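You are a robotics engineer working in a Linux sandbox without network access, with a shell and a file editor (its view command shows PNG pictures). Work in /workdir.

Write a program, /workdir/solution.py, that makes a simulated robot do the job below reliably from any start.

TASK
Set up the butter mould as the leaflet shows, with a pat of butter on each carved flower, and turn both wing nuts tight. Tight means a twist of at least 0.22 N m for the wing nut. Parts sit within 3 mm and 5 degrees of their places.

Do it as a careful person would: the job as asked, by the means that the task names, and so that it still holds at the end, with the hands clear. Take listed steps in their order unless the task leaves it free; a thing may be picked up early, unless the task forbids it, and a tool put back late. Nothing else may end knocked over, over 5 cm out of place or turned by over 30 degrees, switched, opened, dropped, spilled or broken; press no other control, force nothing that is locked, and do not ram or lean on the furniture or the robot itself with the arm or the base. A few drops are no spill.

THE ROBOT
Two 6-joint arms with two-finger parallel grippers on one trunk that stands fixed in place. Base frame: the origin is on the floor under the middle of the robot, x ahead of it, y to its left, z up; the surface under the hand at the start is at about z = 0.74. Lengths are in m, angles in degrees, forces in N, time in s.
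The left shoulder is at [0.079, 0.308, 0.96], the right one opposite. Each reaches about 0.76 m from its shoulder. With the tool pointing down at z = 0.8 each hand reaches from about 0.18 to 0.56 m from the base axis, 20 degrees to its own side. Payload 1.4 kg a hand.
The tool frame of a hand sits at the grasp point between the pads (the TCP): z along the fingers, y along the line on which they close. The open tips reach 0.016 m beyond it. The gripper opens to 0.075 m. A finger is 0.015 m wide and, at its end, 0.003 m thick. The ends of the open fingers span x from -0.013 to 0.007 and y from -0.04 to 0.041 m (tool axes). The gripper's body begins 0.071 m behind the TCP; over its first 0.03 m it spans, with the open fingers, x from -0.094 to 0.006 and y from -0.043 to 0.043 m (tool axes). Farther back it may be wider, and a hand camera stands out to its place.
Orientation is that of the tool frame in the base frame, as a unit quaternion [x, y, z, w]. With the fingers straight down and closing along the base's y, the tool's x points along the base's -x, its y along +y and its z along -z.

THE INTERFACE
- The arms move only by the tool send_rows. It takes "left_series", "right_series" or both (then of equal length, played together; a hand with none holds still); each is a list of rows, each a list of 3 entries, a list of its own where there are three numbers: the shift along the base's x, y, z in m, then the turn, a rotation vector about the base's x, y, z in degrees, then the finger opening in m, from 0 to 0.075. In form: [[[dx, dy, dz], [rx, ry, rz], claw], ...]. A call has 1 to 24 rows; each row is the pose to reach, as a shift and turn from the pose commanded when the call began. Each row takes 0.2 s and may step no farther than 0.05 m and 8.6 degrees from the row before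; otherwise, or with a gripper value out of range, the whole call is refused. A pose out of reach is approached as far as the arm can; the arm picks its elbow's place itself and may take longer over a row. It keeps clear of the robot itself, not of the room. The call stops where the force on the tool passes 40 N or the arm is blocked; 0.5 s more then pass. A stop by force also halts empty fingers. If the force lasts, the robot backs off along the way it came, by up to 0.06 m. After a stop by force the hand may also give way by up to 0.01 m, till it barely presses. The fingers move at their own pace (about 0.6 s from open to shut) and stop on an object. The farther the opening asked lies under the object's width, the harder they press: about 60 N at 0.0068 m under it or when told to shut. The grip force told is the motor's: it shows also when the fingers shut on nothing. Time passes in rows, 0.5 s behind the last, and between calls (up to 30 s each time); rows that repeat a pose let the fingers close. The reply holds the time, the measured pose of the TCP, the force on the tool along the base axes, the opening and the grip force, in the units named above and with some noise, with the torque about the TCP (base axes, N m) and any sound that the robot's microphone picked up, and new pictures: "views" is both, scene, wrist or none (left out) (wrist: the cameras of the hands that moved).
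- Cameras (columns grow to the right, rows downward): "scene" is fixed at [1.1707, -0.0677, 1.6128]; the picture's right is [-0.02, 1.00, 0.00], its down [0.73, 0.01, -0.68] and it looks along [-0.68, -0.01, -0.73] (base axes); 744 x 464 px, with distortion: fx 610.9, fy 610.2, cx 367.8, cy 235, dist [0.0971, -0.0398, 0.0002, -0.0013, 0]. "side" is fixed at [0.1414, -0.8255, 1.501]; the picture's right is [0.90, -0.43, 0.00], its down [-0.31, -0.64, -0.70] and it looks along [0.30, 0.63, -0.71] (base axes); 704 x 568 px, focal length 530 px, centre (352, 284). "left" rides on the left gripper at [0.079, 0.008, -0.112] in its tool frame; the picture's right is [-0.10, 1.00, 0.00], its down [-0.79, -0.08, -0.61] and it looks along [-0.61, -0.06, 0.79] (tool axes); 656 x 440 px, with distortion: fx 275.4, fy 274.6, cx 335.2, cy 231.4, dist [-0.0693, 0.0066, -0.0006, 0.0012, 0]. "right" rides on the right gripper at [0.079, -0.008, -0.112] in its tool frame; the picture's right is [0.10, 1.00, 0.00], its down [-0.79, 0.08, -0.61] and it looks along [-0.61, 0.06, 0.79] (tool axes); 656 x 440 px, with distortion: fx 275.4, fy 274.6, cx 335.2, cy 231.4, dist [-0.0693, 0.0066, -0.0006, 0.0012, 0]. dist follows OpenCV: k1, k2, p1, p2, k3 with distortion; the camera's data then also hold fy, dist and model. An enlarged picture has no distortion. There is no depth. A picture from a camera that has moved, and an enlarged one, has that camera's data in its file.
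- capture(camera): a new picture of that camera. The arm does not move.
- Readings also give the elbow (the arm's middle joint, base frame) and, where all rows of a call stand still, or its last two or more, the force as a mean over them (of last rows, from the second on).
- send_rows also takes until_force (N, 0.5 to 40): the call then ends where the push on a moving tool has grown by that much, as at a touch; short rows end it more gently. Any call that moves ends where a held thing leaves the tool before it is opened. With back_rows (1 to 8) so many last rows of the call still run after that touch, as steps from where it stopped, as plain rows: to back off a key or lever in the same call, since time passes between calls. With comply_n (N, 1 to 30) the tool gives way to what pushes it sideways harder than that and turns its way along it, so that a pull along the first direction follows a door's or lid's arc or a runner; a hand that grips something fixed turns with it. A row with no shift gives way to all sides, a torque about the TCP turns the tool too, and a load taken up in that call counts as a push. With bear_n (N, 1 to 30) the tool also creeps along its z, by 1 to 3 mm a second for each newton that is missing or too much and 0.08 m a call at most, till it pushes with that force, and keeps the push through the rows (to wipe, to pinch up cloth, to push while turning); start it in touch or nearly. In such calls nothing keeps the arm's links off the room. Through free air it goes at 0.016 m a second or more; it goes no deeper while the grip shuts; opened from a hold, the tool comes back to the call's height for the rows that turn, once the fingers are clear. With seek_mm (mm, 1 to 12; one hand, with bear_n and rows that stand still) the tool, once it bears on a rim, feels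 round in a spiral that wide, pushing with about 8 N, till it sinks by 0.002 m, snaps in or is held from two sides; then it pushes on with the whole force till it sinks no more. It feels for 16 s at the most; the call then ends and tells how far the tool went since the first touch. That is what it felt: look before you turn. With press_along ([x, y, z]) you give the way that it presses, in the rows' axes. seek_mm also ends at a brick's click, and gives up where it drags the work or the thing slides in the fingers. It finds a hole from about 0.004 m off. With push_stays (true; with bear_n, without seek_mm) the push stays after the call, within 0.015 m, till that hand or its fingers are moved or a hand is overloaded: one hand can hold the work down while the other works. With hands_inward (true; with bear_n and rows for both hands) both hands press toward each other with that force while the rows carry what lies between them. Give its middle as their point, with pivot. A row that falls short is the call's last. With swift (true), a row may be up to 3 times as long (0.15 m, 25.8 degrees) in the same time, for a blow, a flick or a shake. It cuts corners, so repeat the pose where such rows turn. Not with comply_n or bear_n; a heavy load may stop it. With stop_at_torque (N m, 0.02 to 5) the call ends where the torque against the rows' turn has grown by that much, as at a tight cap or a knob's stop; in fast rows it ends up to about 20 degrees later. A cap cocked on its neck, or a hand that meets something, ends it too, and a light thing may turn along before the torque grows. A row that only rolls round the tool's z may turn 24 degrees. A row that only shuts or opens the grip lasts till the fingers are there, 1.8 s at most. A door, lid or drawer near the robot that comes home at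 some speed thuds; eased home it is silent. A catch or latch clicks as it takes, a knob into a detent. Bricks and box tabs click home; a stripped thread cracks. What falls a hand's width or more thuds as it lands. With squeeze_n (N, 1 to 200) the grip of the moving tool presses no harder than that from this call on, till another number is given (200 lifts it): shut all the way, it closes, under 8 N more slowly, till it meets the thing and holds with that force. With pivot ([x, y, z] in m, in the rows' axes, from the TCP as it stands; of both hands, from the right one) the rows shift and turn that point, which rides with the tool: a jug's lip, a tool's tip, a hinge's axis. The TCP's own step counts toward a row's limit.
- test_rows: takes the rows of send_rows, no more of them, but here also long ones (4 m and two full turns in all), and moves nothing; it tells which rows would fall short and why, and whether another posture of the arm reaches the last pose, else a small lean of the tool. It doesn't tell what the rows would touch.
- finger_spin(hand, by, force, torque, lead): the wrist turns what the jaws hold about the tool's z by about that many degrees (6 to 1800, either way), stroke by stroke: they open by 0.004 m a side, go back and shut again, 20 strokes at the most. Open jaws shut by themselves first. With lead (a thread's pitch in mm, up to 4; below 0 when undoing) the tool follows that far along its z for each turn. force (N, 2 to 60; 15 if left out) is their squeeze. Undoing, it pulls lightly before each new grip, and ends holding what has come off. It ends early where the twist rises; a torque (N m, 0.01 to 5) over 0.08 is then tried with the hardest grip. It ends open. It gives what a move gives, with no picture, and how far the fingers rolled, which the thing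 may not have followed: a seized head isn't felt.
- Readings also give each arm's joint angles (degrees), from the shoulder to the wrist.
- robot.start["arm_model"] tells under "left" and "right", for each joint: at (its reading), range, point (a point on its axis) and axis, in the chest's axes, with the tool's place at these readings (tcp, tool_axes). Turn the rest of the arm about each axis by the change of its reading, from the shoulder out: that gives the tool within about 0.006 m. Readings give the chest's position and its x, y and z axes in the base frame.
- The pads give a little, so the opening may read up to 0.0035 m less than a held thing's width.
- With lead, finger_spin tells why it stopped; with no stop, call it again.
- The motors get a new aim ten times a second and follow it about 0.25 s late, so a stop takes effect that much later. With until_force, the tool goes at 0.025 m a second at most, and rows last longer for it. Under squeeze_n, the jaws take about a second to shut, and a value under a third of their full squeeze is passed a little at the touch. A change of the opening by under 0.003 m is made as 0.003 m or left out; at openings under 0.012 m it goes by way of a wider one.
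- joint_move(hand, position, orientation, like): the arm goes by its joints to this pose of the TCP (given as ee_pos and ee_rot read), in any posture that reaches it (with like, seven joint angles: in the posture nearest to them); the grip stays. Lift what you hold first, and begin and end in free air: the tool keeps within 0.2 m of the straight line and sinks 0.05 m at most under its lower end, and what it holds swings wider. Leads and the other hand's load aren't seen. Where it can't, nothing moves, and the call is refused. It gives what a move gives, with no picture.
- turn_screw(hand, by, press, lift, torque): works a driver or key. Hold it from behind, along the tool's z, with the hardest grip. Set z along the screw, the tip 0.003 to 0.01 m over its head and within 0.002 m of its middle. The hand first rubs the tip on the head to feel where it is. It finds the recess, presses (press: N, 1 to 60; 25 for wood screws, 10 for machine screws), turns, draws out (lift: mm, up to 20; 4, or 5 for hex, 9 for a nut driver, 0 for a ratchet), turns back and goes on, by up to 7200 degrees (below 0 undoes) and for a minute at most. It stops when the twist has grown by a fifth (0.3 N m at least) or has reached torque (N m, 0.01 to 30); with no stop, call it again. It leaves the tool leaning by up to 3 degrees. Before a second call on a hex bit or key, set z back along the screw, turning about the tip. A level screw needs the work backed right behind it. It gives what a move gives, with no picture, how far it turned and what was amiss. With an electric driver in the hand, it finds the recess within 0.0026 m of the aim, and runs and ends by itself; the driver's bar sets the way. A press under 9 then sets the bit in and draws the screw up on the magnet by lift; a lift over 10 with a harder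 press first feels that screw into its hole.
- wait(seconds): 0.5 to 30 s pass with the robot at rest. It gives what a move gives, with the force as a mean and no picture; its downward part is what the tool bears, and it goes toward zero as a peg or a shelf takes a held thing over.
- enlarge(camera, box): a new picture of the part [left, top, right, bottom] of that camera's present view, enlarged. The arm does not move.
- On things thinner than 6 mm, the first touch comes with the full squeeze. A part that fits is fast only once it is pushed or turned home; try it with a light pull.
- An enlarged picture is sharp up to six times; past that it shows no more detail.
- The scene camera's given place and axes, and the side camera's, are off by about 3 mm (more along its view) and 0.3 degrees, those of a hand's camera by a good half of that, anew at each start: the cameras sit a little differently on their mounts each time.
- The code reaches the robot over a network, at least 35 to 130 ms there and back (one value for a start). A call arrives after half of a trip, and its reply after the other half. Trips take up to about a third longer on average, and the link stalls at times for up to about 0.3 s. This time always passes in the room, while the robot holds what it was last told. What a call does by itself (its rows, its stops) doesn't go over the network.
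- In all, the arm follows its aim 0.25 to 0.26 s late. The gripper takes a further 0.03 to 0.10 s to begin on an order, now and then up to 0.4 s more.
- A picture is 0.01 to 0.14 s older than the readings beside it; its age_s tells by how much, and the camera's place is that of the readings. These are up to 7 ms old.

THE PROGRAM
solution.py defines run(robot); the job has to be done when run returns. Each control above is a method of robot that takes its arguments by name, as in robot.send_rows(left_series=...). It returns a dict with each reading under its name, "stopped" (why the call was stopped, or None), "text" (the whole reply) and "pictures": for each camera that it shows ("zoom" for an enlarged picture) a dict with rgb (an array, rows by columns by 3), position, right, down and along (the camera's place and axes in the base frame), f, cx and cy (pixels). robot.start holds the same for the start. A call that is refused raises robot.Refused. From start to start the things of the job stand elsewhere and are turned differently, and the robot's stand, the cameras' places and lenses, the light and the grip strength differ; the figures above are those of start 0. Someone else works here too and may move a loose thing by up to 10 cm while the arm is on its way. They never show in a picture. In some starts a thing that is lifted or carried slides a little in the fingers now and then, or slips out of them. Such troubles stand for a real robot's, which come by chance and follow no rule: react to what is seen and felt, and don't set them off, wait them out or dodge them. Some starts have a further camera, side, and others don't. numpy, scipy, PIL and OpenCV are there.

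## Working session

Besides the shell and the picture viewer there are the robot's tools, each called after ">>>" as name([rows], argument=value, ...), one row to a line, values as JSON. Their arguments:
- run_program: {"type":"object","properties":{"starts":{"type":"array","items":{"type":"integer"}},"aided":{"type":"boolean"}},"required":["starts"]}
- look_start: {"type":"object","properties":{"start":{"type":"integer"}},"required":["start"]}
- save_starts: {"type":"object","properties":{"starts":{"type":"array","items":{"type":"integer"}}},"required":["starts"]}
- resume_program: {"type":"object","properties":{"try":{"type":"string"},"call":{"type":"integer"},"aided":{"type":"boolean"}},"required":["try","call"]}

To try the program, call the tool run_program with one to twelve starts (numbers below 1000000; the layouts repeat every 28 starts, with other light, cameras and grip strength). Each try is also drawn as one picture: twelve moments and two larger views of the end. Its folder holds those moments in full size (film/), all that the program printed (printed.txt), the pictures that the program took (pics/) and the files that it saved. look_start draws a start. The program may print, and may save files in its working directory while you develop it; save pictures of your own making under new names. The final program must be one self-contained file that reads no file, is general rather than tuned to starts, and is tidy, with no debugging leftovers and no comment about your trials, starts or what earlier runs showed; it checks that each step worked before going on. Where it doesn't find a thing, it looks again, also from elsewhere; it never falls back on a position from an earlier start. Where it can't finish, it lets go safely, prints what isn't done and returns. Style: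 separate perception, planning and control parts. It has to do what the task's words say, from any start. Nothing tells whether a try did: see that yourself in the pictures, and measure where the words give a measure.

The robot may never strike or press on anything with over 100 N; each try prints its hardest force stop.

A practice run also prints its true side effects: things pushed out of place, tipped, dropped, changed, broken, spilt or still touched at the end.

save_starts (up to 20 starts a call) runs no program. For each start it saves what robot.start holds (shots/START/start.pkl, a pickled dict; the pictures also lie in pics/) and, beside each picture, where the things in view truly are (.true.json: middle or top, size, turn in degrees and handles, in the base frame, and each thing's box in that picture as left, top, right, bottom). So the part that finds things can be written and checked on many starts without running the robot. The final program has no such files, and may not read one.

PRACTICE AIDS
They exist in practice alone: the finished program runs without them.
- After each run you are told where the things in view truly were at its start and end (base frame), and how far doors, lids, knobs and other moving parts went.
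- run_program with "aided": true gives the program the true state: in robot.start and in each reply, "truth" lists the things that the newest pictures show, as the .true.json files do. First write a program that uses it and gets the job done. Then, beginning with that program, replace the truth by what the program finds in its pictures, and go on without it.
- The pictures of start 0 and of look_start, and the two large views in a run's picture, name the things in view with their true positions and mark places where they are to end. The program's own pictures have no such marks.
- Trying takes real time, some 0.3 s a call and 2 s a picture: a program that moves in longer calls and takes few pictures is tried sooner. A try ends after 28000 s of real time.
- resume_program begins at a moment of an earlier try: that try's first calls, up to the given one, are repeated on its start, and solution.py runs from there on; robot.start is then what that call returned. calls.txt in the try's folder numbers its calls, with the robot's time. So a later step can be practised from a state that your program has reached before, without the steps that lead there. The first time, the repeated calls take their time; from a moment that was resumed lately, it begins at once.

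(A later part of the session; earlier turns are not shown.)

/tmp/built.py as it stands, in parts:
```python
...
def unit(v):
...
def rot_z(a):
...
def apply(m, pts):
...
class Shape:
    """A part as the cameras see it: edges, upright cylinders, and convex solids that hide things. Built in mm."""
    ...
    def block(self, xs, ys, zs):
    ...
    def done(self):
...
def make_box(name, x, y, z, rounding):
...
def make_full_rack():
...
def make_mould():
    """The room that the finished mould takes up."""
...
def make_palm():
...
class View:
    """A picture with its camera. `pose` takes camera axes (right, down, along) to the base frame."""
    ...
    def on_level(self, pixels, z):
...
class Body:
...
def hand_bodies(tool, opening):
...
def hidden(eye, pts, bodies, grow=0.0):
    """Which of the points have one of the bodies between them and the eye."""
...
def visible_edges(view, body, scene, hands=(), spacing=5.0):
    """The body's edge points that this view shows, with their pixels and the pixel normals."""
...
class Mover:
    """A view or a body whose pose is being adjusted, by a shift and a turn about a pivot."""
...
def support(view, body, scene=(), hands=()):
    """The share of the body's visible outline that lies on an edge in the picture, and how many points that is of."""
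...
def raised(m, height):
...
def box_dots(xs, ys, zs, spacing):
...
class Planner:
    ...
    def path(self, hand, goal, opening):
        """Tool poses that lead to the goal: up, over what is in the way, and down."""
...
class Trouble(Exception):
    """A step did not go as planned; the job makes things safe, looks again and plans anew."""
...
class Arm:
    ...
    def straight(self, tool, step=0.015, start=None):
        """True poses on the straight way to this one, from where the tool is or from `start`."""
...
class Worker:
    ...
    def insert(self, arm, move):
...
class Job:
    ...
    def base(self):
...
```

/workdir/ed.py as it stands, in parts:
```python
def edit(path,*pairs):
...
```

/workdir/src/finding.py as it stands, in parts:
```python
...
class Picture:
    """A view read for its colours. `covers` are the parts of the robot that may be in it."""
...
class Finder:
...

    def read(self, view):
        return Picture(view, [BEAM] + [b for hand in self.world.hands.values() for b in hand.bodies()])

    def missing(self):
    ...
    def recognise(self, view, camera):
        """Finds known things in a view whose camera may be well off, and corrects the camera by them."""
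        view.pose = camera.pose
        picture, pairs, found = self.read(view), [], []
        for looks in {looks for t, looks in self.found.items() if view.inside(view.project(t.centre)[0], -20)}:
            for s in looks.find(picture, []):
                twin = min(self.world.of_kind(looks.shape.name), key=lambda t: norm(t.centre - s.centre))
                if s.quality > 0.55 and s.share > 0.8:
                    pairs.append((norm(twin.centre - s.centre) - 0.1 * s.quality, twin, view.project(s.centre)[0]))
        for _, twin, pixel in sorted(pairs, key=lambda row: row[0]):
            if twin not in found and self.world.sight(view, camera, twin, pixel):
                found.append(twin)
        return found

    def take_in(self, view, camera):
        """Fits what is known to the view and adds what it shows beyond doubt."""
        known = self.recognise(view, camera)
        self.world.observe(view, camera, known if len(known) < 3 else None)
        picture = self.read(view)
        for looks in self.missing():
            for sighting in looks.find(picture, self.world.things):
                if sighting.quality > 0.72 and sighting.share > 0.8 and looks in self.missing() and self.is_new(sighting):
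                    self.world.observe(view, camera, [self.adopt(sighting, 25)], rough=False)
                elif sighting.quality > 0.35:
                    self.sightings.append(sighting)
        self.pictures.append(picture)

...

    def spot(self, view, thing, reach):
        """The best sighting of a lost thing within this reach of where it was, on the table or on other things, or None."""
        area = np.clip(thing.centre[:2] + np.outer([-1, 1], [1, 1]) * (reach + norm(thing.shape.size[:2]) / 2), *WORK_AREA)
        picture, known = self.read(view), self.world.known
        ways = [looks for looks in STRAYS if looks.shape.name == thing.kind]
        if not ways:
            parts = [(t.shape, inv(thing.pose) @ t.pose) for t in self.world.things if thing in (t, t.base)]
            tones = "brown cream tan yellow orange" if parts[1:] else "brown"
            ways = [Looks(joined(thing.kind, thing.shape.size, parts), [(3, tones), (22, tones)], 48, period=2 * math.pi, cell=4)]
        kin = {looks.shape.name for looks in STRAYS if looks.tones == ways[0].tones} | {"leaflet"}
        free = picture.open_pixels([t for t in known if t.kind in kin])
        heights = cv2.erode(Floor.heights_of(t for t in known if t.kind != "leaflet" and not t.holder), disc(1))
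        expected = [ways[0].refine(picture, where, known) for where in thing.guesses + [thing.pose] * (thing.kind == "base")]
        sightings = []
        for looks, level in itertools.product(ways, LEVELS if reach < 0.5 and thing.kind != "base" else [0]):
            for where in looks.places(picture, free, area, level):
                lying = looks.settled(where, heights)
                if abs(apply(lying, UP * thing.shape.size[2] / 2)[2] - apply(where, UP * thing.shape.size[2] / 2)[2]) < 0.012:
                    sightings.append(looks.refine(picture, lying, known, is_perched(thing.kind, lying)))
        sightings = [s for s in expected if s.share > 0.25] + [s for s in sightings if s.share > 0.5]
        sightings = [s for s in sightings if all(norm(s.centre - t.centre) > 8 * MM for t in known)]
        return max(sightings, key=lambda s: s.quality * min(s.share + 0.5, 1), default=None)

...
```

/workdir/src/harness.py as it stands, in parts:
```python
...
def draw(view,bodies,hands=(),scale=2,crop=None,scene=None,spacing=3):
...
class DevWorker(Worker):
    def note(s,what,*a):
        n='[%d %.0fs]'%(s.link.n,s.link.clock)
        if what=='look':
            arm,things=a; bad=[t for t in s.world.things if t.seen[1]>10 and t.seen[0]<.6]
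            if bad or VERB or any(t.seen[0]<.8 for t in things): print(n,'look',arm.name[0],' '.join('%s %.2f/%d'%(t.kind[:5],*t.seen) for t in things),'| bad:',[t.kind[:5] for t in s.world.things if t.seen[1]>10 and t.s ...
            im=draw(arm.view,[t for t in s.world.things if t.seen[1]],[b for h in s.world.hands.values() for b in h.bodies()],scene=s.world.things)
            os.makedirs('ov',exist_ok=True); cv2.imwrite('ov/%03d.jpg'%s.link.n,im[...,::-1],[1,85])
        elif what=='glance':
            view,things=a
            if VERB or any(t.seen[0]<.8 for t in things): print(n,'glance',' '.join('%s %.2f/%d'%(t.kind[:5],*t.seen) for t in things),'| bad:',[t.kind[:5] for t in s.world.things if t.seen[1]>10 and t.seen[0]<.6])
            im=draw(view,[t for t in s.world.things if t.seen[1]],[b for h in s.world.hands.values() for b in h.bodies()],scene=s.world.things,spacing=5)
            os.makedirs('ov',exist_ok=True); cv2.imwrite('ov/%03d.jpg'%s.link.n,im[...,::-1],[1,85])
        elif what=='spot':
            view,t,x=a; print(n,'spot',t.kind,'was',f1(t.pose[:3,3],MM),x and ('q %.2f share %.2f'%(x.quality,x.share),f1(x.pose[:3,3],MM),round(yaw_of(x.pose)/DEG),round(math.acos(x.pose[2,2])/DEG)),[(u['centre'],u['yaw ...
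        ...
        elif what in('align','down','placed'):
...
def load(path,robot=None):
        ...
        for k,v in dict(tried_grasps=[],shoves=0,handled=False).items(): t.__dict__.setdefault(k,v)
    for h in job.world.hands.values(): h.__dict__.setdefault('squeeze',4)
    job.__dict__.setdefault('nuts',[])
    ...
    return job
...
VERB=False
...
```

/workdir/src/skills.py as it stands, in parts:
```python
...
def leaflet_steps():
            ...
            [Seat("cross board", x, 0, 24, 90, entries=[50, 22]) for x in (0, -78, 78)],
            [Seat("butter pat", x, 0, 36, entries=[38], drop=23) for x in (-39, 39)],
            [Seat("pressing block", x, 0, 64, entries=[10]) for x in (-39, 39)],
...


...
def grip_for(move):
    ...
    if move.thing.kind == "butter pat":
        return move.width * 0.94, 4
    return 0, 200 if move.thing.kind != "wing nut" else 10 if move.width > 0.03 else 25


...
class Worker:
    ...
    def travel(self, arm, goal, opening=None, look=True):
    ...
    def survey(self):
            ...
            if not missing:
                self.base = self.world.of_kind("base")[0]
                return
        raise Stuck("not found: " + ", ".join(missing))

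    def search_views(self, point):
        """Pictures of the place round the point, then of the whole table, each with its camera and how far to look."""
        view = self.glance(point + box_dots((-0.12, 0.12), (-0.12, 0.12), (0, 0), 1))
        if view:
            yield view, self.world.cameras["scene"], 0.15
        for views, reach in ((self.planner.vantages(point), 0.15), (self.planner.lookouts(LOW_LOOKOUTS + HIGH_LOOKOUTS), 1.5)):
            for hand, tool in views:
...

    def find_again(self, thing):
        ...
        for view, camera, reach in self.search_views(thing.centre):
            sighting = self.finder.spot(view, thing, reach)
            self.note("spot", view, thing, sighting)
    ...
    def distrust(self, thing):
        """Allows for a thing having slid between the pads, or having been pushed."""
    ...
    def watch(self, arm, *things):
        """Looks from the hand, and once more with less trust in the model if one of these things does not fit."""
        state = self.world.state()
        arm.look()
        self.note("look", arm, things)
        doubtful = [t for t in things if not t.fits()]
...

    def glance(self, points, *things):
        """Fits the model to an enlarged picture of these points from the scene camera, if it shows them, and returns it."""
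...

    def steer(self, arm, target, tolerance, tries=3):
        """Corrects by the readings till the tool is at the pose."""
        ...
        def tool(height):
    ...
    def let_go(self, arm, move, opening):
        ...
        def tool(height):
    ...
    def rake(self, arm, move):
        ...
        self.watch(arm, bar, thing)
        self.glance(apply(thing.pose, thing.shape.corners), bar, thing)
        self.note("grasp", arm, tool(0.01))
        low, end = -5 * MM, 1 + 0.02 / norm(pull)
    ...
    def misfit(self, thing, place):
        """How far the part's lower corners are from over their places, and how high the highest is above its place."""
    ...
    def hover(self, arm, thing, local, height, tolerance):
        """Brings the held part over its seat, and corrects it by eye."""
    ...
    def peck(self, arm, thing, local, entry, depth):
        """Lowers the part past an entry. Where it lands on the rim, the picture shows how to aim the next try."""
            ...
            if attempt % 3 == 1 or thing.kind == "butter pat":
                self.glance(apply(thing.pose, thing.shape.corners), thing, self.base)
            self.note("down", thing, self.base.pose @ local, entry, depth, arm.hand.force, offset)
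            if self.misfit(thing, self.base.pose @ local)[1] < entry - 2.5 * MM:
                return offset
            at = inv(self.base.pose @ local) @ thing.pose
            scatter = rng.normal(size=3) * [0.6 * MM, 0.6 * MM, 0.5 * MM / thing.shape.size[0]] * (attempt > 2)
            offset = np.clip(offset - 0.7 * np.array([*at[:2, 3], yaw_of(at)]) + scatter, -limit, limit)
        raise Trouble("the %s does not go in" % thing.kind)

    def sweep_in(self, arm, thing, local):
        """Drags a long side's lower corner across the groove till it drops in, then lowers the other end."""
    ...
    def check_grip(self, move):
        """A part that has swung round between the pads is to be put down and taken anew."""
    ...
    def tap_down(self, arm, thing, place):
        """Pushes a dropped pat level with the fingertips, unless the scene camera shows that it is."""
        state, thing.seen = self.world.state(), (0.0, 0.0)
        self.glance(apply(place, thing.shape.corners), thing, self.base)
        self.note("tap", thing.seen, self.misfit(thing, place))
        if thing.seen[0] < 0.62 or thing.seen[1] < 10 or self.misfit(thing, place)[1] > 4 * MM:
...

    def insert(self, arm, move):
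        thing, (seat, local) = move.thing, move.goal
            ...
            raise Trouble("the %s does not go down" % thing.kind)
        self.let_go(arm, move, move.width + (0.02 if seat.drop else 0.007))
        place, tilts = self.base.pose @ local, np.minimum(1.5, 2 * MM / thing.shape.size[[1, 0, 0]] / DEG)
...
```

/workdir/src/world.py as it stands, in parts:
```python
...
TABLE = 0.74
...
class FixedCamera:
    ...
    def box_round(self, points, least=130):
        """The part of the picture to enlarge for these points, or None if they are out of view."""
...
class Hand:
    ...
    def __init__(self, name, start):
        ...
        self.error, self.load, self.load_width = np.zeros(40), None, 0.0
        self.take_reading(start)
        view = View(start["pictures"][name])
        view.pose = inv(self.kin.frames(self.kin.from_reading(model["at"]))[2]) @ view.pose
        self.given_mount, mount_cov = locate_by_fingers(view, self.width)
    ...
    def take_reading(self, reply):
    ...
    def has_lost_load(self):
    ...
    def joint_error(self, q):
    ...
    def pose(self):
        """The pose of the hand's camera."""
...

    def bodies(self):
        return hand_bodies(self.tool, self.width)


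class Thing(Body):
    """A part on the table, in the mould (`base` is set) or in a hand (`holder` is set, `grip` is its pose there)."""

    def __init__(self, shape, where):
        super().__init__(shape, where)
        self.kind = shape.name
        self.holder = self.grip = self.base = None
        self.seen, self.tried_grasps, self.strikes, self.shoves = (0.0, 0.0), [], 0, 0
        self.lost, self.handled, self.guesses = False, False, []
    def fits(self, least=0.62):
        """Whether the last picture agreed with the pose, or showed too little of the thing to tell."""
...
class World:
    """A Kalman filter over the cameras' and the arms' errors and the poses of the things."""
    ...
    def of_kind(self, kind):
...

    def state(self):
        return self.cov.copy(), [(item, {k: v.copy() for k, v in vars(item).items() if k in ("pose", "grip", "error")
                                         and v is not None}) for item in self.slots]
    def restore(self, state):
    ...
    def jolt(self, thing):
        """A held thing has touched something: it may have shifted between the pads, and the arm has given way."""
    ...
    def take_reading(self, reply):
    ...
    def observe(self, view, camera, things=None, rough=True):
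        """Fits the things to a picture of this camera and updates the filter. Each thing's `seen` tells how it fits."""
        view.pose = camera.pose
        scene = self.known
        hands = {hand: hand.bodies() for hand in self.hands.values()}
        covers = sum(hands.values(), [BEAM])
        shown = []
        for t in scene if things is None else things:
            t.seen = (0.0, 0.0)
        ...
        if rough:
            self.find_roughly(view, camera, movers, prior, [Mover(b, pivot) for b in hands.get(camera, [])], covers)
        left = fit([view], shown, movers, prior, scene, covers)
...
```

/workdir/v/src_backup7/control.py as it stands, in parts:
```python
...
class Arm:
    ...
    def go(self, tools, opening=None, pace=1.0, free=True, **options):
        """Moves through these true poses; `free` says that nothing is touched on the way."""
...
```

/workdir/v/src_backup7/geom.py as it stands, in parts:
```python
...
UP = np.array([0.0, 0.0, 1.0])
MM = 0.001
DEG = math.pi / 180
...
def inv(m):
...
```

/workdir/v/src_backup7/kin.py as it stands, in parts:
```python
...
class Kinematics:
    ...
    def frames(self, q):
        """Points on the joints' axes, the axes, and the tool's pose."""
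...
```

```bash
cd /workdir; cat replay.py t_slid.py; sed -n '/^def make_box/,/^def make_butter/p' src/shapes.py | head -60; sed -n '/^FINGER_/,$p' src/shapes.py; cat src/kin.py | sed -n 1,45p
```

```text
import sys; sys.path.insert(0,'/workdir/src')
import harness
from harness import *
harness.REC=False
class End(Exception): pass
class Rob:
    class Refused(Exception): pass
    start=None
    def __init__(s,d,n,last): s.d,s.n,s.last=d,n,last
    def __getattr__(s,k):
        def call(**kw):
            s.n+=1
            if s.n>s.last: raise End('end')
            kk,kw0,r=pickle.load(open(f'{s.d}/rec/{s.n:03d}.pkl','rb'))
            if kk!=k: raise End(f'{s.n}: wanted {k}, was {kk}')
            return r
        return call
def patch(job):
    for t in job.world.things:
        for k,v in dict(handled=False,guesses=[]).items(): t.__dict__.setdefault(k,v)
def replay(d,n,last):
    d=os.path.abspath(d); job=load(f'{d}/ck/{n:03d}.pkl',Rob(d,n,last)); patch(job)
    os.makedirs('/tmp/rp',exist_ok=True); os.chdir('/tmp/rp')
    try: job.work()
    except End as e: print('END',e)
    os.chdir('/workdir'); return job
if __name__=='__main__': replay(sys.argv[1],int(sys.argv[2]),int(sys.argv[3]))
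import sys,glob,io,contextlib; sys.path.insert(0,'/workdir/src')
import replay; from replay import *
old=DevWorker.note
def note(s,what,*a):
    if what in('look','glance') and s.link.n>=FIRST and a[1]:
        t=a[1][0]; tr=[u for u in s.link.truth if u['name'] in SH and SH[u['name']].name==t.kind]
        u=min(tr,key=lambda u:norm(np.array(u['centre'])-t.centre),default=None)
        b=[u for u in s.link.truth if u['name']=='mould base']; off=np.array(b[0]['centre'])-s.base.centre if b else 0*UP; off[2]=0
        print(' ',s.link.n,what,t.kind,'%.2f/%d'%t.seen,'err',u and f1(t.centre+off-u['centre'],MM),'tilt %.1f'%(math.acos(t.pose[2,2])/DEG),u and u['tilt'],'%.1fs'%(time.time()-s.__dict__.get('t0',time.time())),file=sys.stderr)
    s.t0=time.time(); old(s,what,*a)
DevWorker.note=note
for a in sys.argv[1:]:
    run,first,last=a.split(':'); FIRST=int(first); print(run,file=sys.stderr)
    ck=max(n for n in (int(os.path.basename(p)[:-4]) for p in glob.glob(f'runs/{run}/ck/*.pkl')) if n<FIRST)
    with contextlib.redirect_stdout(io.StringIO()): replay('runs/'+run,ck,int(last))
def make_box(name, x, y, z, rounding):
    s = Shape(name, (2 * x, 2 * y, z))
    s.prism(rectangle(x, y), 0, z, rounding=rounding)
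    s.block((-x, x), (-y, y), (0, z))
    return s


def make_base():
    """A slab with two grooves, four pegs, and two threaded studs on collars."""
    s = Shape("base", (274, 124, 120))
    s.prism(rectangle(137, 62), 2, 24)
    s.block((-137, 137), (-62, 62), (2, 18))
    s.block((-137, 137), (-23.6, 23.6), (18, 24))
    for way in (-1, 1):
        s.block((-137, 137), (way * 34.4, way * 62), (18, 24))
        s.block((way * 98.5, way * 137), (-62, 62), (18, 24))
        s.prism(rectangle(98.5, 5.4, way * 29), 18, 24, ribs=False, inward=True, ends=(0, 1))
        s.rod(way * 118, 8, 24, 97)
        s.rod(way * 118, 3.6, 97, 120, rounding=1, ends=(0, 1))
        for peg in (-20, 20):
            s.rod(way * 39 + peg, 3, 24, 29, rounding=1.5)
    return s.done()


def make_board(name, half, height, slots, half_slot, depth, from_top):
    s = Shape(name, (2 * half, 10, height))
    edge, floor = (height, height - depth) if from_top else (0, depth)
    notched = [(x + way * half_slot, z) for x in slots for way, z in ((-1, edge), (-1, floor), (1, floor), (1, edge))]
    outline = [(-half, edge), *notched, (half, edge), (half, height - edge), (-half, height - edge)]
    s.prism(outline[::-1] if from_top else outline, -5, 5, STANDING, rounding=1.15)
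    s.block((-half, half), (-5, 5), (floor, height - edge))
    walls = [-half, *(x + way * half_slot for x in slots for way in (-1, 1)), half]
    for span in zip(walls[::2], walls[1::2]):
        s.block(span, (-5, 5), (floor, edge))
    return s.done()


def make_butter(squeezed=(1, 1)):
FINGER_BACK = np.array([(2.5, 16), (-5.7, 15), (-8.5, 12), (-12.1, 8), (-16.6, 3), (-20.8, -3), (-26.5, -12), (-34.1, -24),
                        (-56, -40), (-80, -45), (-94, -50), (-94, -70)])
FINGER_FRONT = np.array([(6.0, 3.0, 12), (6.2, 3.9, 6), (6.4, 5.1, -2), (6.6, 6.2, -10), (6.8, 8.7, -18), (7.0, 12, -26),
                         (7.2, 15, -34), (7.2, 26, -52), (7.2, 26, -70)])


def make_finger(way):
    s = Shape("finger", (0, 0, 0))
    back = [(x, 0, z) for x, z in FINGER_BACK]
    front = [(x, way * y, z) for x, y, z in FINGER_FRONT]
    for a, b in zip(back[:7], back[1:]):
        s.line(a, b, (0, -way, 0), (-0.7, 0, 0.7))
    for a, b in zip(front[:6], front[1:]):
        s.line(a, b, (1, 0, 0), (0, way, 0))
    s.line((5, 0, 16), (5, way * 2, 16), (1, 0, 0), (0, 0, 1), weight=3)
    s.solid([(5, 0, 16), (5, way * 2, 16), (6.6, 0, -12), (-26, way * 6, -12), *back[1:7], *front[:4]])
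    s.solid([(6.6, 0, -12), (7.2, 0, -70), (-26, way * 6, -12), (-70, way * 26, -60), (-70, 0, -60), back[6], *front[3:]])
    return s.done()


def make_palm():
    s = Shape("palm", (0, 0, 0))
    s.block((-94, 7), (-55, 55), (-105, -55))
    s.block((-76, -12), (-32, 32), (-190, -105))
    return s.done()


SHAPES = {shape.name: shape for shape in (
    make_base(), make_box("carved plate", 33, 23, 12, 0).done(), make_board("long side", 98, 56, (-78, 0, 78), 5.45, 28, True),
    make_board("cross board", 50, 50, (-29, 29), 5.5, 23, False), make_butter(), make_block(), make_bar(), make_nut(),
    make_rack(), make_box("slate", 90, 50, 8, 0.5).done(), make_leaflet())}
FINGERS = (make_finger(-1), make_finger(1))
PALM, MOULD, FULL_RACK = make_palm(), make_mould(), make_full_rack()

from geom import *


class Kinematics:
    """Closed-form model of one arm. Joints: swing, shoulder, elbow, pitch, side, roll (radians)."""

    def __init__(self, model, chest):
        keep = [0, 1, 3, 4, 5, 6]
        point = np.array(model["point"])[keep] + chest
        axis = unit(np.array(model["axis"])[keep])
        at = np.array(model["at"])[keep] * DEG
        tool = pose(Rotation.from_matrix(np.array(model["tool_axes"]).T).as_matrix(), model["tcp"] + chest)
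        along = tool[:3, 2]
        wrist = point[5] + along * ((point[4] - point[5]) @ along)
        self.foot = np.array([point[0][0], point[0][1], point[1][2]])
        self.offset = norm((point[1] - point[0])[:2])
        self.upper = norm(point[2] - point[1])
        self.fore = norm(point[3] - point[2])
        self.neck = norm(wrist - point[3])
        self.wrist = apply(inv(tool), wrist) * [1, 0, 1]
        q = self.solve(tool)[0]
        natural = self.frames(q)[1]
        self.sign = np.sign((natural * axis).sum(1))
        self.zero = q - self.sign * at
        ends = np.array(model["range"])[keep] * DEG * self.sign[:, None] + self.zero[:, None]
        self.low, self.high = ends.min(1), ends.max(1)

    def solve(self, tool):
        """Joint angles for tool poses (..., 4, 4), and how far short of full stretch the arm is."""
        x, z = tool[..., :3, 0], tool[..., :3, 2]
        w = tool[..., :3, :3] @ self.wrist + tool[..., :3, 3] - self.foot
        swing = np.arctan2(w[..., 1], w[..., 0])
        c, s = np.cos(swing), np.sin(swing)
        z_out, z_side = c * z[..., 0] + s * z[..., 1], c * z[..., 1] - s * z[..., 0]
        x_out, x_side = c * x[..., 0] + s * x[..., 1], c * x[..., 1] - s * x[..., 0]
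        aim = np.arctan2(z_out, z[..., 2]) % (2 * np.pi)
        side = np.arcsin(np.clip(z_side, -1, 1))
        ca, sa = np.cos(aim), np.sin(aim)
        roll = np.arctan2(x_side * np.cos(side) - (x_out * sa + x[..., 2] * ca) * np.sin(side),
                          x_out * ca - x[..., 2] * sa)
        out = np.hypot(w[..., 0], w[..., 1]) - self.offset - self.neck * sa
        high = w[..., 2] - self.neck * ca
        span = np.hypot(out, high)
        elbow = np.arccos(np.clip((span ** 2 - self.upper ** 2 - self.fore ** 2) / (2 * self.upper * self.fore), -1, 1))
        shoulder = np.arctan2(out, high) - np.arctan2(self.fore * np.sin(elbow), self.upper + self.fore * np.cos(elbow))
```

```bash
cd /workdir; python - <<'EOF'
import sys; sys.path.insert(0,'/workdir/src')
from harness import *
import glob
for p in sorted(glob.glob('shots/*/start.pkl'),key=lambda p:int(p.split('/')[1]))+sorted(glob.glob('runs/06[23]*/start.pkl')):
    st=pickle.load(open(p,'rb')); P=st['pictures']; print(p.split('/')[1],np.round(P['scene']['position'],2).tolist(),round(P['scene']['f']),'side' in P and np.round(P['side']['position'],2).tolist(),end=' | ')
EOF
```

```text
0 [1.17, -0.07, 1.61] 611 [0.14, -0.83, 1.5] | 1 [0.74, 0.78, 1.55] 435 [0.11, 0.9, 1.4] | 2 [0.98, 0.3, 1.71] 471 [-0.11, -0.85, 2.3] | 3 [0.94, 0.56, 1.52] 514 [-0.06, -1.14, 1.61] | 4 [0.31, 0.97, 1.52] 435 [1.32, 0.64, 1.73] | 5 [1.02, 0.37, 1.53] 516 [0.29, 1.13, 1.61] | 6 [1.08, 0.01, 1.66] 593 [0.08, -0.76, 1.45] | 7 [0.01, -1.2, 1.56] 617 [0.7, 0.7, 1.39] | 8 [0.91, 0.51, 1.57] 494 [0.02, 0.96, 1.74] | 9 [0.85, 0.72, 1.41] 427 [-0.74, 1.55, 2.02] | 10 [0.92, -0.78, 1.85] 558 [0.15, 0.52, 1.71] | 11 [1.17, -0.22, 1.61] 606 [0.11, 0.62, 1.57] | 12 [0.78, -0.69, 1.49] 420 [0.24, 0.78, 1.42] | 13 [1.07, 0.52, 1.51] 506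 [-0.01, 1.27, 1.96] | 14 [1.15, 0.3, 1.97] 617 [0.15, 0.46, 1.7] | 15 [0.86, 0.42, 1.72] 423 [0.07, 0.99, 2.32] | 16 [1.03, 0.22, 1.7] 576 [0.04, 0.4, 1.7] | 17 [0.17, 0.82, 1.4] 504 [-0.57, 1.12, 1.77] | 18 [1.31, 0.24, 1.44] 545 [0.08, -0.67, 1.46] | 19 [1.17, 0.16, 2.0] 617 [-0.17, -0.75, 2.32] | 062_start29 [0.96, 0.6, 1.57] 469 [-0.54, -0.84, 2.06] | 062_start30 [1.14, 0.21, 1.58] 536 [-0.31, -0.81, 2.24] | 062_start40 [0.1, -0.79, 1.43] 418 [0.98, 0.26, 1.62] | 062_start43 [0.67, 0.71, 1.58] 404 [-0.44, -0.95, 2.06] | 063_start19 [1.17, 0.16, 2.0] 617 [-0.17, -0.75, 2.32] | 063_start34 [0.66, 0.71, 1.59] 423 [-0.47, -0.93, 2.1] | 063_start36 [0.09, 1.09, 1.59] 617 [-0.13, 1.84, 2.04] | 063_start4 [0.31, 0.97, 1.52] 435 [1.32, 0.64, 1.73] | 
```

```bash
cd /workdir; sed -n 46,70p src/kin.py; cat > /tmp/e2.py <<'EOF'
import sys; sys.path.insert(0,'/workdir')
from ed import edit
edit('shapes',
('''SHAPES = {shape.name''','''def make_bracket():
    """The hand's camera on its arm."""
    s = Shape("bracket", (0, 0, 0))
    s.block((-12, 70), (-8, 8), (-128, -114))
    s.block((66, 102), (-21, 21), (-138, -104))
    return s.done()


SHAPES = {shape.name'''),
("PALM, MOULD, FULL_RACK = make_palm(), make_mould(), make_full_rack()",
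 "PALM, BRACKET, MOULD, FULL_RACK = make_palm(), make_bracket(), make_mould(), make_full_rack()"))
edit('world',
('''    def bodies(self):
        return hand_bodies(self.tool, self.width)
''','''    def bodies(self):
        return hand_bodies(self.tool, self.width)

    def limbs(self):
        """Rough bodies of the arm and the camera, which may stand in another camera's view."""
        points, axes, _ = self.kin.frames(self.joints + self.joint_error(self.joints))
        ends, found = [points[1] - UP * 0.1, *points[1:5]], [Body(BRACKET, self.tool)]
        for a, b, shape in zip(ends, ends[1:], self.links):
            along = unit(b - a)
            found.append(Body(shape, pose(np.column_stack([np.cross(axes[1], along), axes[1], along]), a - along * 0.035)))
        return found
'''),
('''        self.take_reading(start)
        view = View(start["pictures"][name])
''','''        self.links = [make_box("link", 38, 42, length / MM + 70, 0).done()
                      for length in (0.1, self.kin.upper, self.kin.fore, self.kin.neck)]
        self.take_reading(start)
        view = View(start["pictures"][name])
'''),
('''    def state(self):
''','''    def covers(self, camera):
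        """The parts of the robot that may hide things from this camera; its own hand comes first."""
        hands = sorted(self.hands.values(), key=lambda hand: hand is not camera)
        return [b for hand in hands for b in hand.bodies() + (hand.limbs() if hand is not camera else [])] + [BEAM]

    def state(self):
'''),
('''        scene = self.known
        hands = {hand: hand.bodies() for hand in self.hands.values()}
        covers = sum(hands.values(), [BEAM])
        shown = []
''','''        scene, covers, shown = self.known, self.covers(camera), []
'''),
("[Mover(b, pivot) for b in hands.get(camera, [])], covers)","[Mover(b, pivot) for b in covers[:3 * isinstance(camera, Hand)]], covers)"))
edit('finding',
('''    def read(self, view):
        return Picture(view, [BEAM] + [b for hand in self.world.hands.values() for b in hand.bodies()])
''','''    def read(self, view, camera):
        return Picture(view, self.world.covers(camera))
'''),
("picture, pairs, found = self.read(view), [], []","picture, pairs, found = self.read(view, camera), [], []"),
("        picture = self.read(view)\n","        picture = self.read(view, camera)\n"),
("def spot(self, view, thing, reach):","def spot(self, view, camera, thing, reach):"),
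("picture, known = self.read(view), self.world.known","picture, known = self.read(view, camera), self.world.known"))
edit('skills',
("entries=[38], drop=23)","entries=[38], drop=22)"),
("return move.width * 0.94, 4","return move.width * 0.943, 6"),
('''                self.base = self.world.of_kind("base")[0]
                return
''','''                self.base = self.world.of_kind("base")[0]
                for name, camera in self.world.cameras.items():
                    if name != "scene":
                        self.world.observe(View(self.link.capture(camera=name)["pictures"][name]), camera)
                return
'''),
('''        view = self.glance(point + box_dots((-0.12, 0.12), (-0.12, 0.12), (0, 0), 1))
        if view:
            yield view, self.world.cameras["scene"], 0.15
''','''        for camera in self.world.cameras.values():
            view = self.enlarged(camera, point + box_dots((-0.12, 0.12), (-0.12, 0.12), (0, 0), 1))
            if view:
                self.world.observe(view, camera)
                yield view, camera, 0.15
'''),
("self.finder.spot(view, thing, reach)","self.finder.spot(view, camera, thing, reach)"),
(('    def glance(self, points, *things):','    def steer(self'),'''    def enlarged(self, camera, points):
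        """An enlarged picture of these points from a fixed camera, or None if they are out of its view."""
        box = camera.box_round(points)
        return box and View(self.link.enlarge(camera=camera.name, box=box)["pictures"]["zoom"])

    def glance(self, thing):
        """Fits the model to the fixed camera that shows most of the thing; of a held one, most that the hand's doesn't."""
        def worth(camera):
            camera.view.pose = camera.pose
            shown = visible_edges(camera.view, thing, self.world.known, self.world.covers(camera), 1.0)["weight"].sum()
            return shown * (0.3 + abs(unit(thing.centre - camera.pose[:3, 3]) @ thing.holder.tool[:3, 1]) if thing.holder else 1)

        def agreement():
            """How well the thing fits this picture and the last one from the hand that holds it."""
            for picture, eye in views:
                picture.pose = eye.pose
            return np.mean([support(picture, thing, self.world.known, self.world.covers(eye))[0] for picture, eye in views])

        camera, thing.seen = max(self.world.cameras.values(), key=worth), (0.0, 0.0)
        view = self.enlarged(camera, apply(thing.pose, thing.shape.corners))
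        if not view:
            return
        state = self.world.state()
        self.world.observe(view, camera)
        self.note("glance", view, (thing, self.base), camera.name)
        if thing.seen[1] > 25 and not thing.fits():
            views = [(view, camera)] + ([(self.arms[thing.holder.name].view, thing.holder)] if thing.holder else [])
            before, first, seen = agreement(), self.world.state(), thing.seen
            self.world.restore(state)
            self.distrust(thing)
            for picture, eye in views:
                self.world.observe(picture, eye)
            self.note("glance", view, (thing, self.base), "again %.2f %.2f" % (before, agreement()))
            if agreement() < max(before + 0.08, 0.6):
                self.world.restore(first)
                thing.seen = seen

'''),
("        self.glance(apply(thing.pose, thing.shape.corners), bar, thing)\n","        self.glance(thing)\n"),
('''        state, thing.seen = self.world.state(), (0.0, 0.0)
        self.glance(apply(place, thing.shape.corners), thing, self.base)
''','''        state = self.world.state()
        self.glance(thing)
'''),
("unless the scene camera shows that it is","unless a fixed camera shows that it is"),
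('''            if self.misfit(thing, self.base.pose @ local)[1] < entry - 2.5 * MM:
                return offset
            at = inv(self.base.pose @ local) @ thing.pose
''','''            at = inv(self.base.pose @ local) @ thing.pose
            tipped_up = thing.kind == "butter pat" and at[2, 2] < math.cos(2.5 * DEG)
            if self.misfit(thing, self.base.pose @ local)[1] < entry - 2.5 * MM and not tipped_up:
                return offset
'''))
s=open('/workdir/src/skills.py').read()
s=s.replace("self.glance(apply(thing.pose, thing.shape.corners), thing, self.base)","self.glance(thing)")
open('/workdir/src/skills.py','w').write(s)
edit('skills',
(('    def insert(self, arm, move):','        self.let_go(arm, move, move.width + (0.02 if'),'''    def lower_in(self, arm, move):
        """Brings the held part over its seat and down into it."""
        thing, (seat, local) = move.thing, move.goal
        self.travel(arm, self.base.pose @ raised(local, seat.entries[0] + 0.022) @ inv(thing.grip))
        self.world.jolt(thing)
        self.watch(arm, thing, self.base)
        self.check_grip(move)
        self.hover(arm, thing, local, seat.entries[0] + 0.009, 4 * MM)
        self.glance(thing)
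        self.check_grip(move)
        if thing.kind == "long side":
            self.sweep_in(arm, thing, local)
        else:
            self.hover(arm, thing, local, seat.entries[0] + 0.004, (1.1 if seat.drop else 1.5) * MM)
            for entry in seat.entries:
                offset = self.peck(arm, thing, local, entry, max(entry - 7 * MM, -3 * MM))
            end = pose(rot_z(offset[2] / 2), (*offset[:2] / 2, seat.drop or -3 * MM))
            arm.go(arm.straight(self.base.pose @ local @ end @ inv(thing.grip), 0.005), free=False, look=True)
            self.world.jolt(thing)
            self.watch(arm, thing, self.base)
            if seat.drop:
                self.glance(thing)
            self.note("down", thing, self.base.pose @ local, 0, 0, arm.hand.force, offset)
        if self.misfit(thing, self.base.pose @ local)[1] > max(seat.drop + 0.009, 0.012):
            raise Trouble("the %s does not go down" % thing.kind)

    def insert(self, arm, move):
        """Builds the held part in. One that leaves the fingers right over its seat may well have dropped into it."""
        thing, (seat, local) = move.thing, move.goal
        thing.guesses.append(self.base.pose @ local)
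        try:
            self.lower_in(arm, move)
        except Trouble:
            sideways, high = self.misfit(thing, self.base.pose @ local)
            if not arm.hand.has_lost_load() or sideways > 6 * MM or high > seat.entries[0] + 6 * MM:
                raise
'''))
edit('harness',
("            view,things=a\n            if VERB or any(t.seen[0]<.8 for t in things): print(n,'glance',","            view,things,cam=a\n            if VERB or cam!='scene' or any(t.seen[0]<.8 for t in things): print(n,'glance',cam,"),
("im=draw(view,[t for t in s.world.things if t.seen[1]],[b for h in s.world.hands.values() for b in h.bodies()],scene=s.world.things,spacing=5)","im=draw(view,[t for t in s.world.things if t.seen[1]],s.world.covers(None),scene=s.world.things,spacing=5)"),
("h.__dict__.setdefault('squeeze',4)","h.__dict__.setdefault('squeeze',4); h.__dict__.setdefault('links',[make_box('link',38,42,l/MM+70,0).done() for l in (0.1,h.kin.upper,h.kin.fore,h.kin.neck)])"))
EOF
python /tmp/e2.py; cat > t_limb.py <<'EOF'
import sys; sys.path.insert(0,'/workdir/src')
from harness import *
from lay import truth
ims=[]
for s in map(int,sys.argv[1:]):
    st=pickle.load(open(f'shots/{s}/start.pkl','rb')); w=World(st)
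    for name,c in w.cameras.items():
        v=c.view; px=np.mgrid[0:v.height:2,0:v.width:2][::-1].transpose(1,2,0)
        h=hidden(v.pose[:3,3],v.on_level(px,TABLE),w.covers(c)).reshape(px.shape[:2]).astype(np.uint8)
        im=v.rgb.copy(); cs,_=cv2.findContours(cv2.resize(h,(v.width,v.height),interpolation=0),cv2.RETR_LIST,cv2.CHAIN_APPROX_NONE); cv2.drawContours(im,cs,-1,(255,0,0),1)
        cv2.imwrite(f'/tmp/l{s}{name}.png',im[...,::-1])
EOF
python t_limb.py 4 7 12; python mont.py /tmp/a.png 3 640 /tmp/l{4,7,12}scene.png /tmp/l{4,7,12}side.png
```

```text
        q = np.stack([swing, shoulder, elbow, aim - shoulder - elbow, side, roll], -1)
        return q, self.upper + self.fore - span

    def frames(self, q):
        """Points on the joints' axes, the axes, and the tool's pose."""
        rot = rot_z(q[0])
        points, axes = [self.foot], [UP]
        p = self.foot + rot[:, 0] * self.offset
        for angle, length in zip(q[1:4], (self.upper, self.fore, self.neck)):
            points.append(p)
            axes.append(rot[:, 1])
            rot = rot @ rot_y(angle)
            p = p + rot[:, 2] * length
        axes.append(-rot[:, 0])
        rot = rot @ rot_x(-q[4])
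        axes.append(rot[:, 2])
        rot = rot @ rot_z(q[5])
        return np.array(points + [p, p]), np.array(axes), pose(rot, p - rot @ self.wrist)

    def jacobian(self, q):
        points, axes, tool = self.frames(q)
        return np.vstack([np.cross(axes, tool[:3, 3] - points).T, axes.T])

    def from_reading(self, angles):
        return np.array(angles)[[0, 1, 3, 4, 5, 6]] * DEG * self.sign + self.zero
```

View /tmp/a.png

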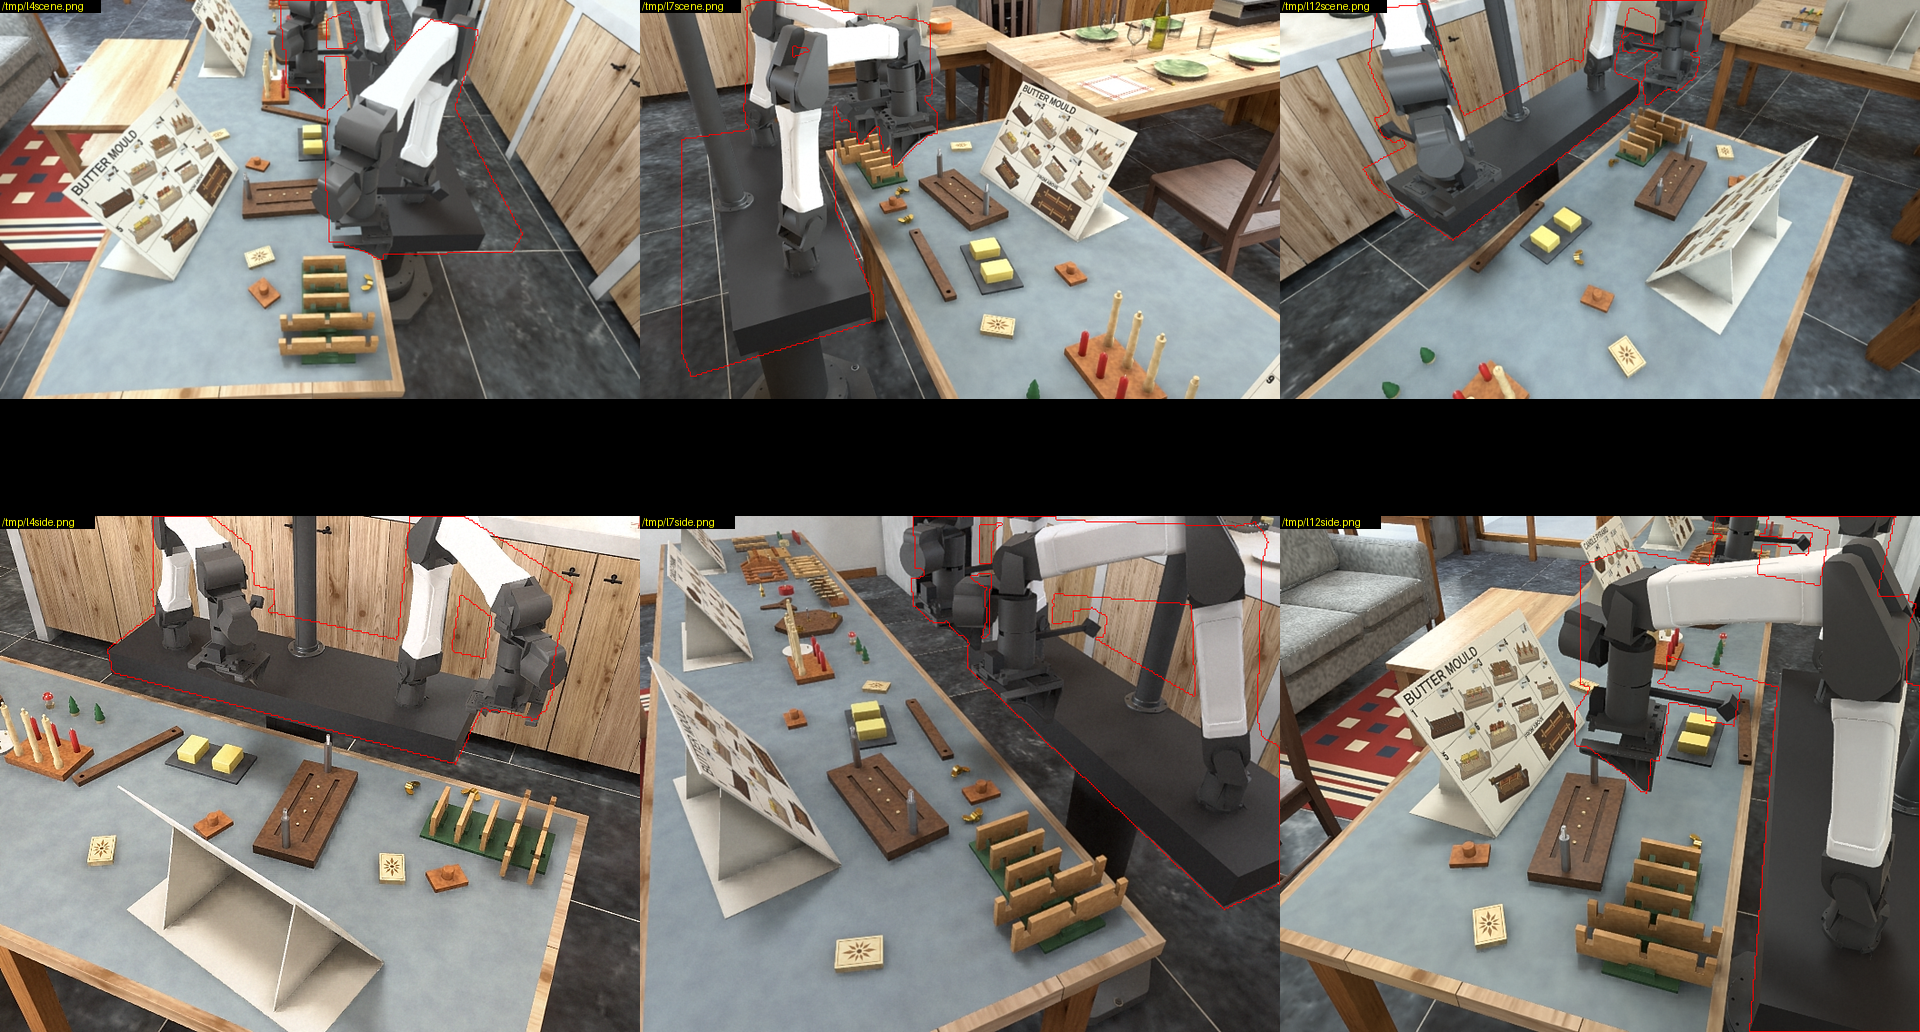

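```bash
cd /workdir/src && python -c "import harness; print('ok')" && wc -l *.py | tail -30; ls /workdir/runs | tail -12; cat /workdir/dev_solution.py
```

```text
ok
   155 control.py
    51 explore.py
   383 finding.py
    96 geom.py
   133 harness.py
   201 job.py
    70 kin.py
   491 planning.py
   218 shapes.py
   666 skills.py
   303 vision.py
   409 world.py
  3176 total
061_start13
061_start18
061_start19
061_start4
062_start29
062_start30
062_start40
062_start43
063_start19
063_start34
063_start36
063_start4
import sys; sys.path.insert(0,'/workdir/src')
from harness import *
def run(robot): dev_run(robot)
```

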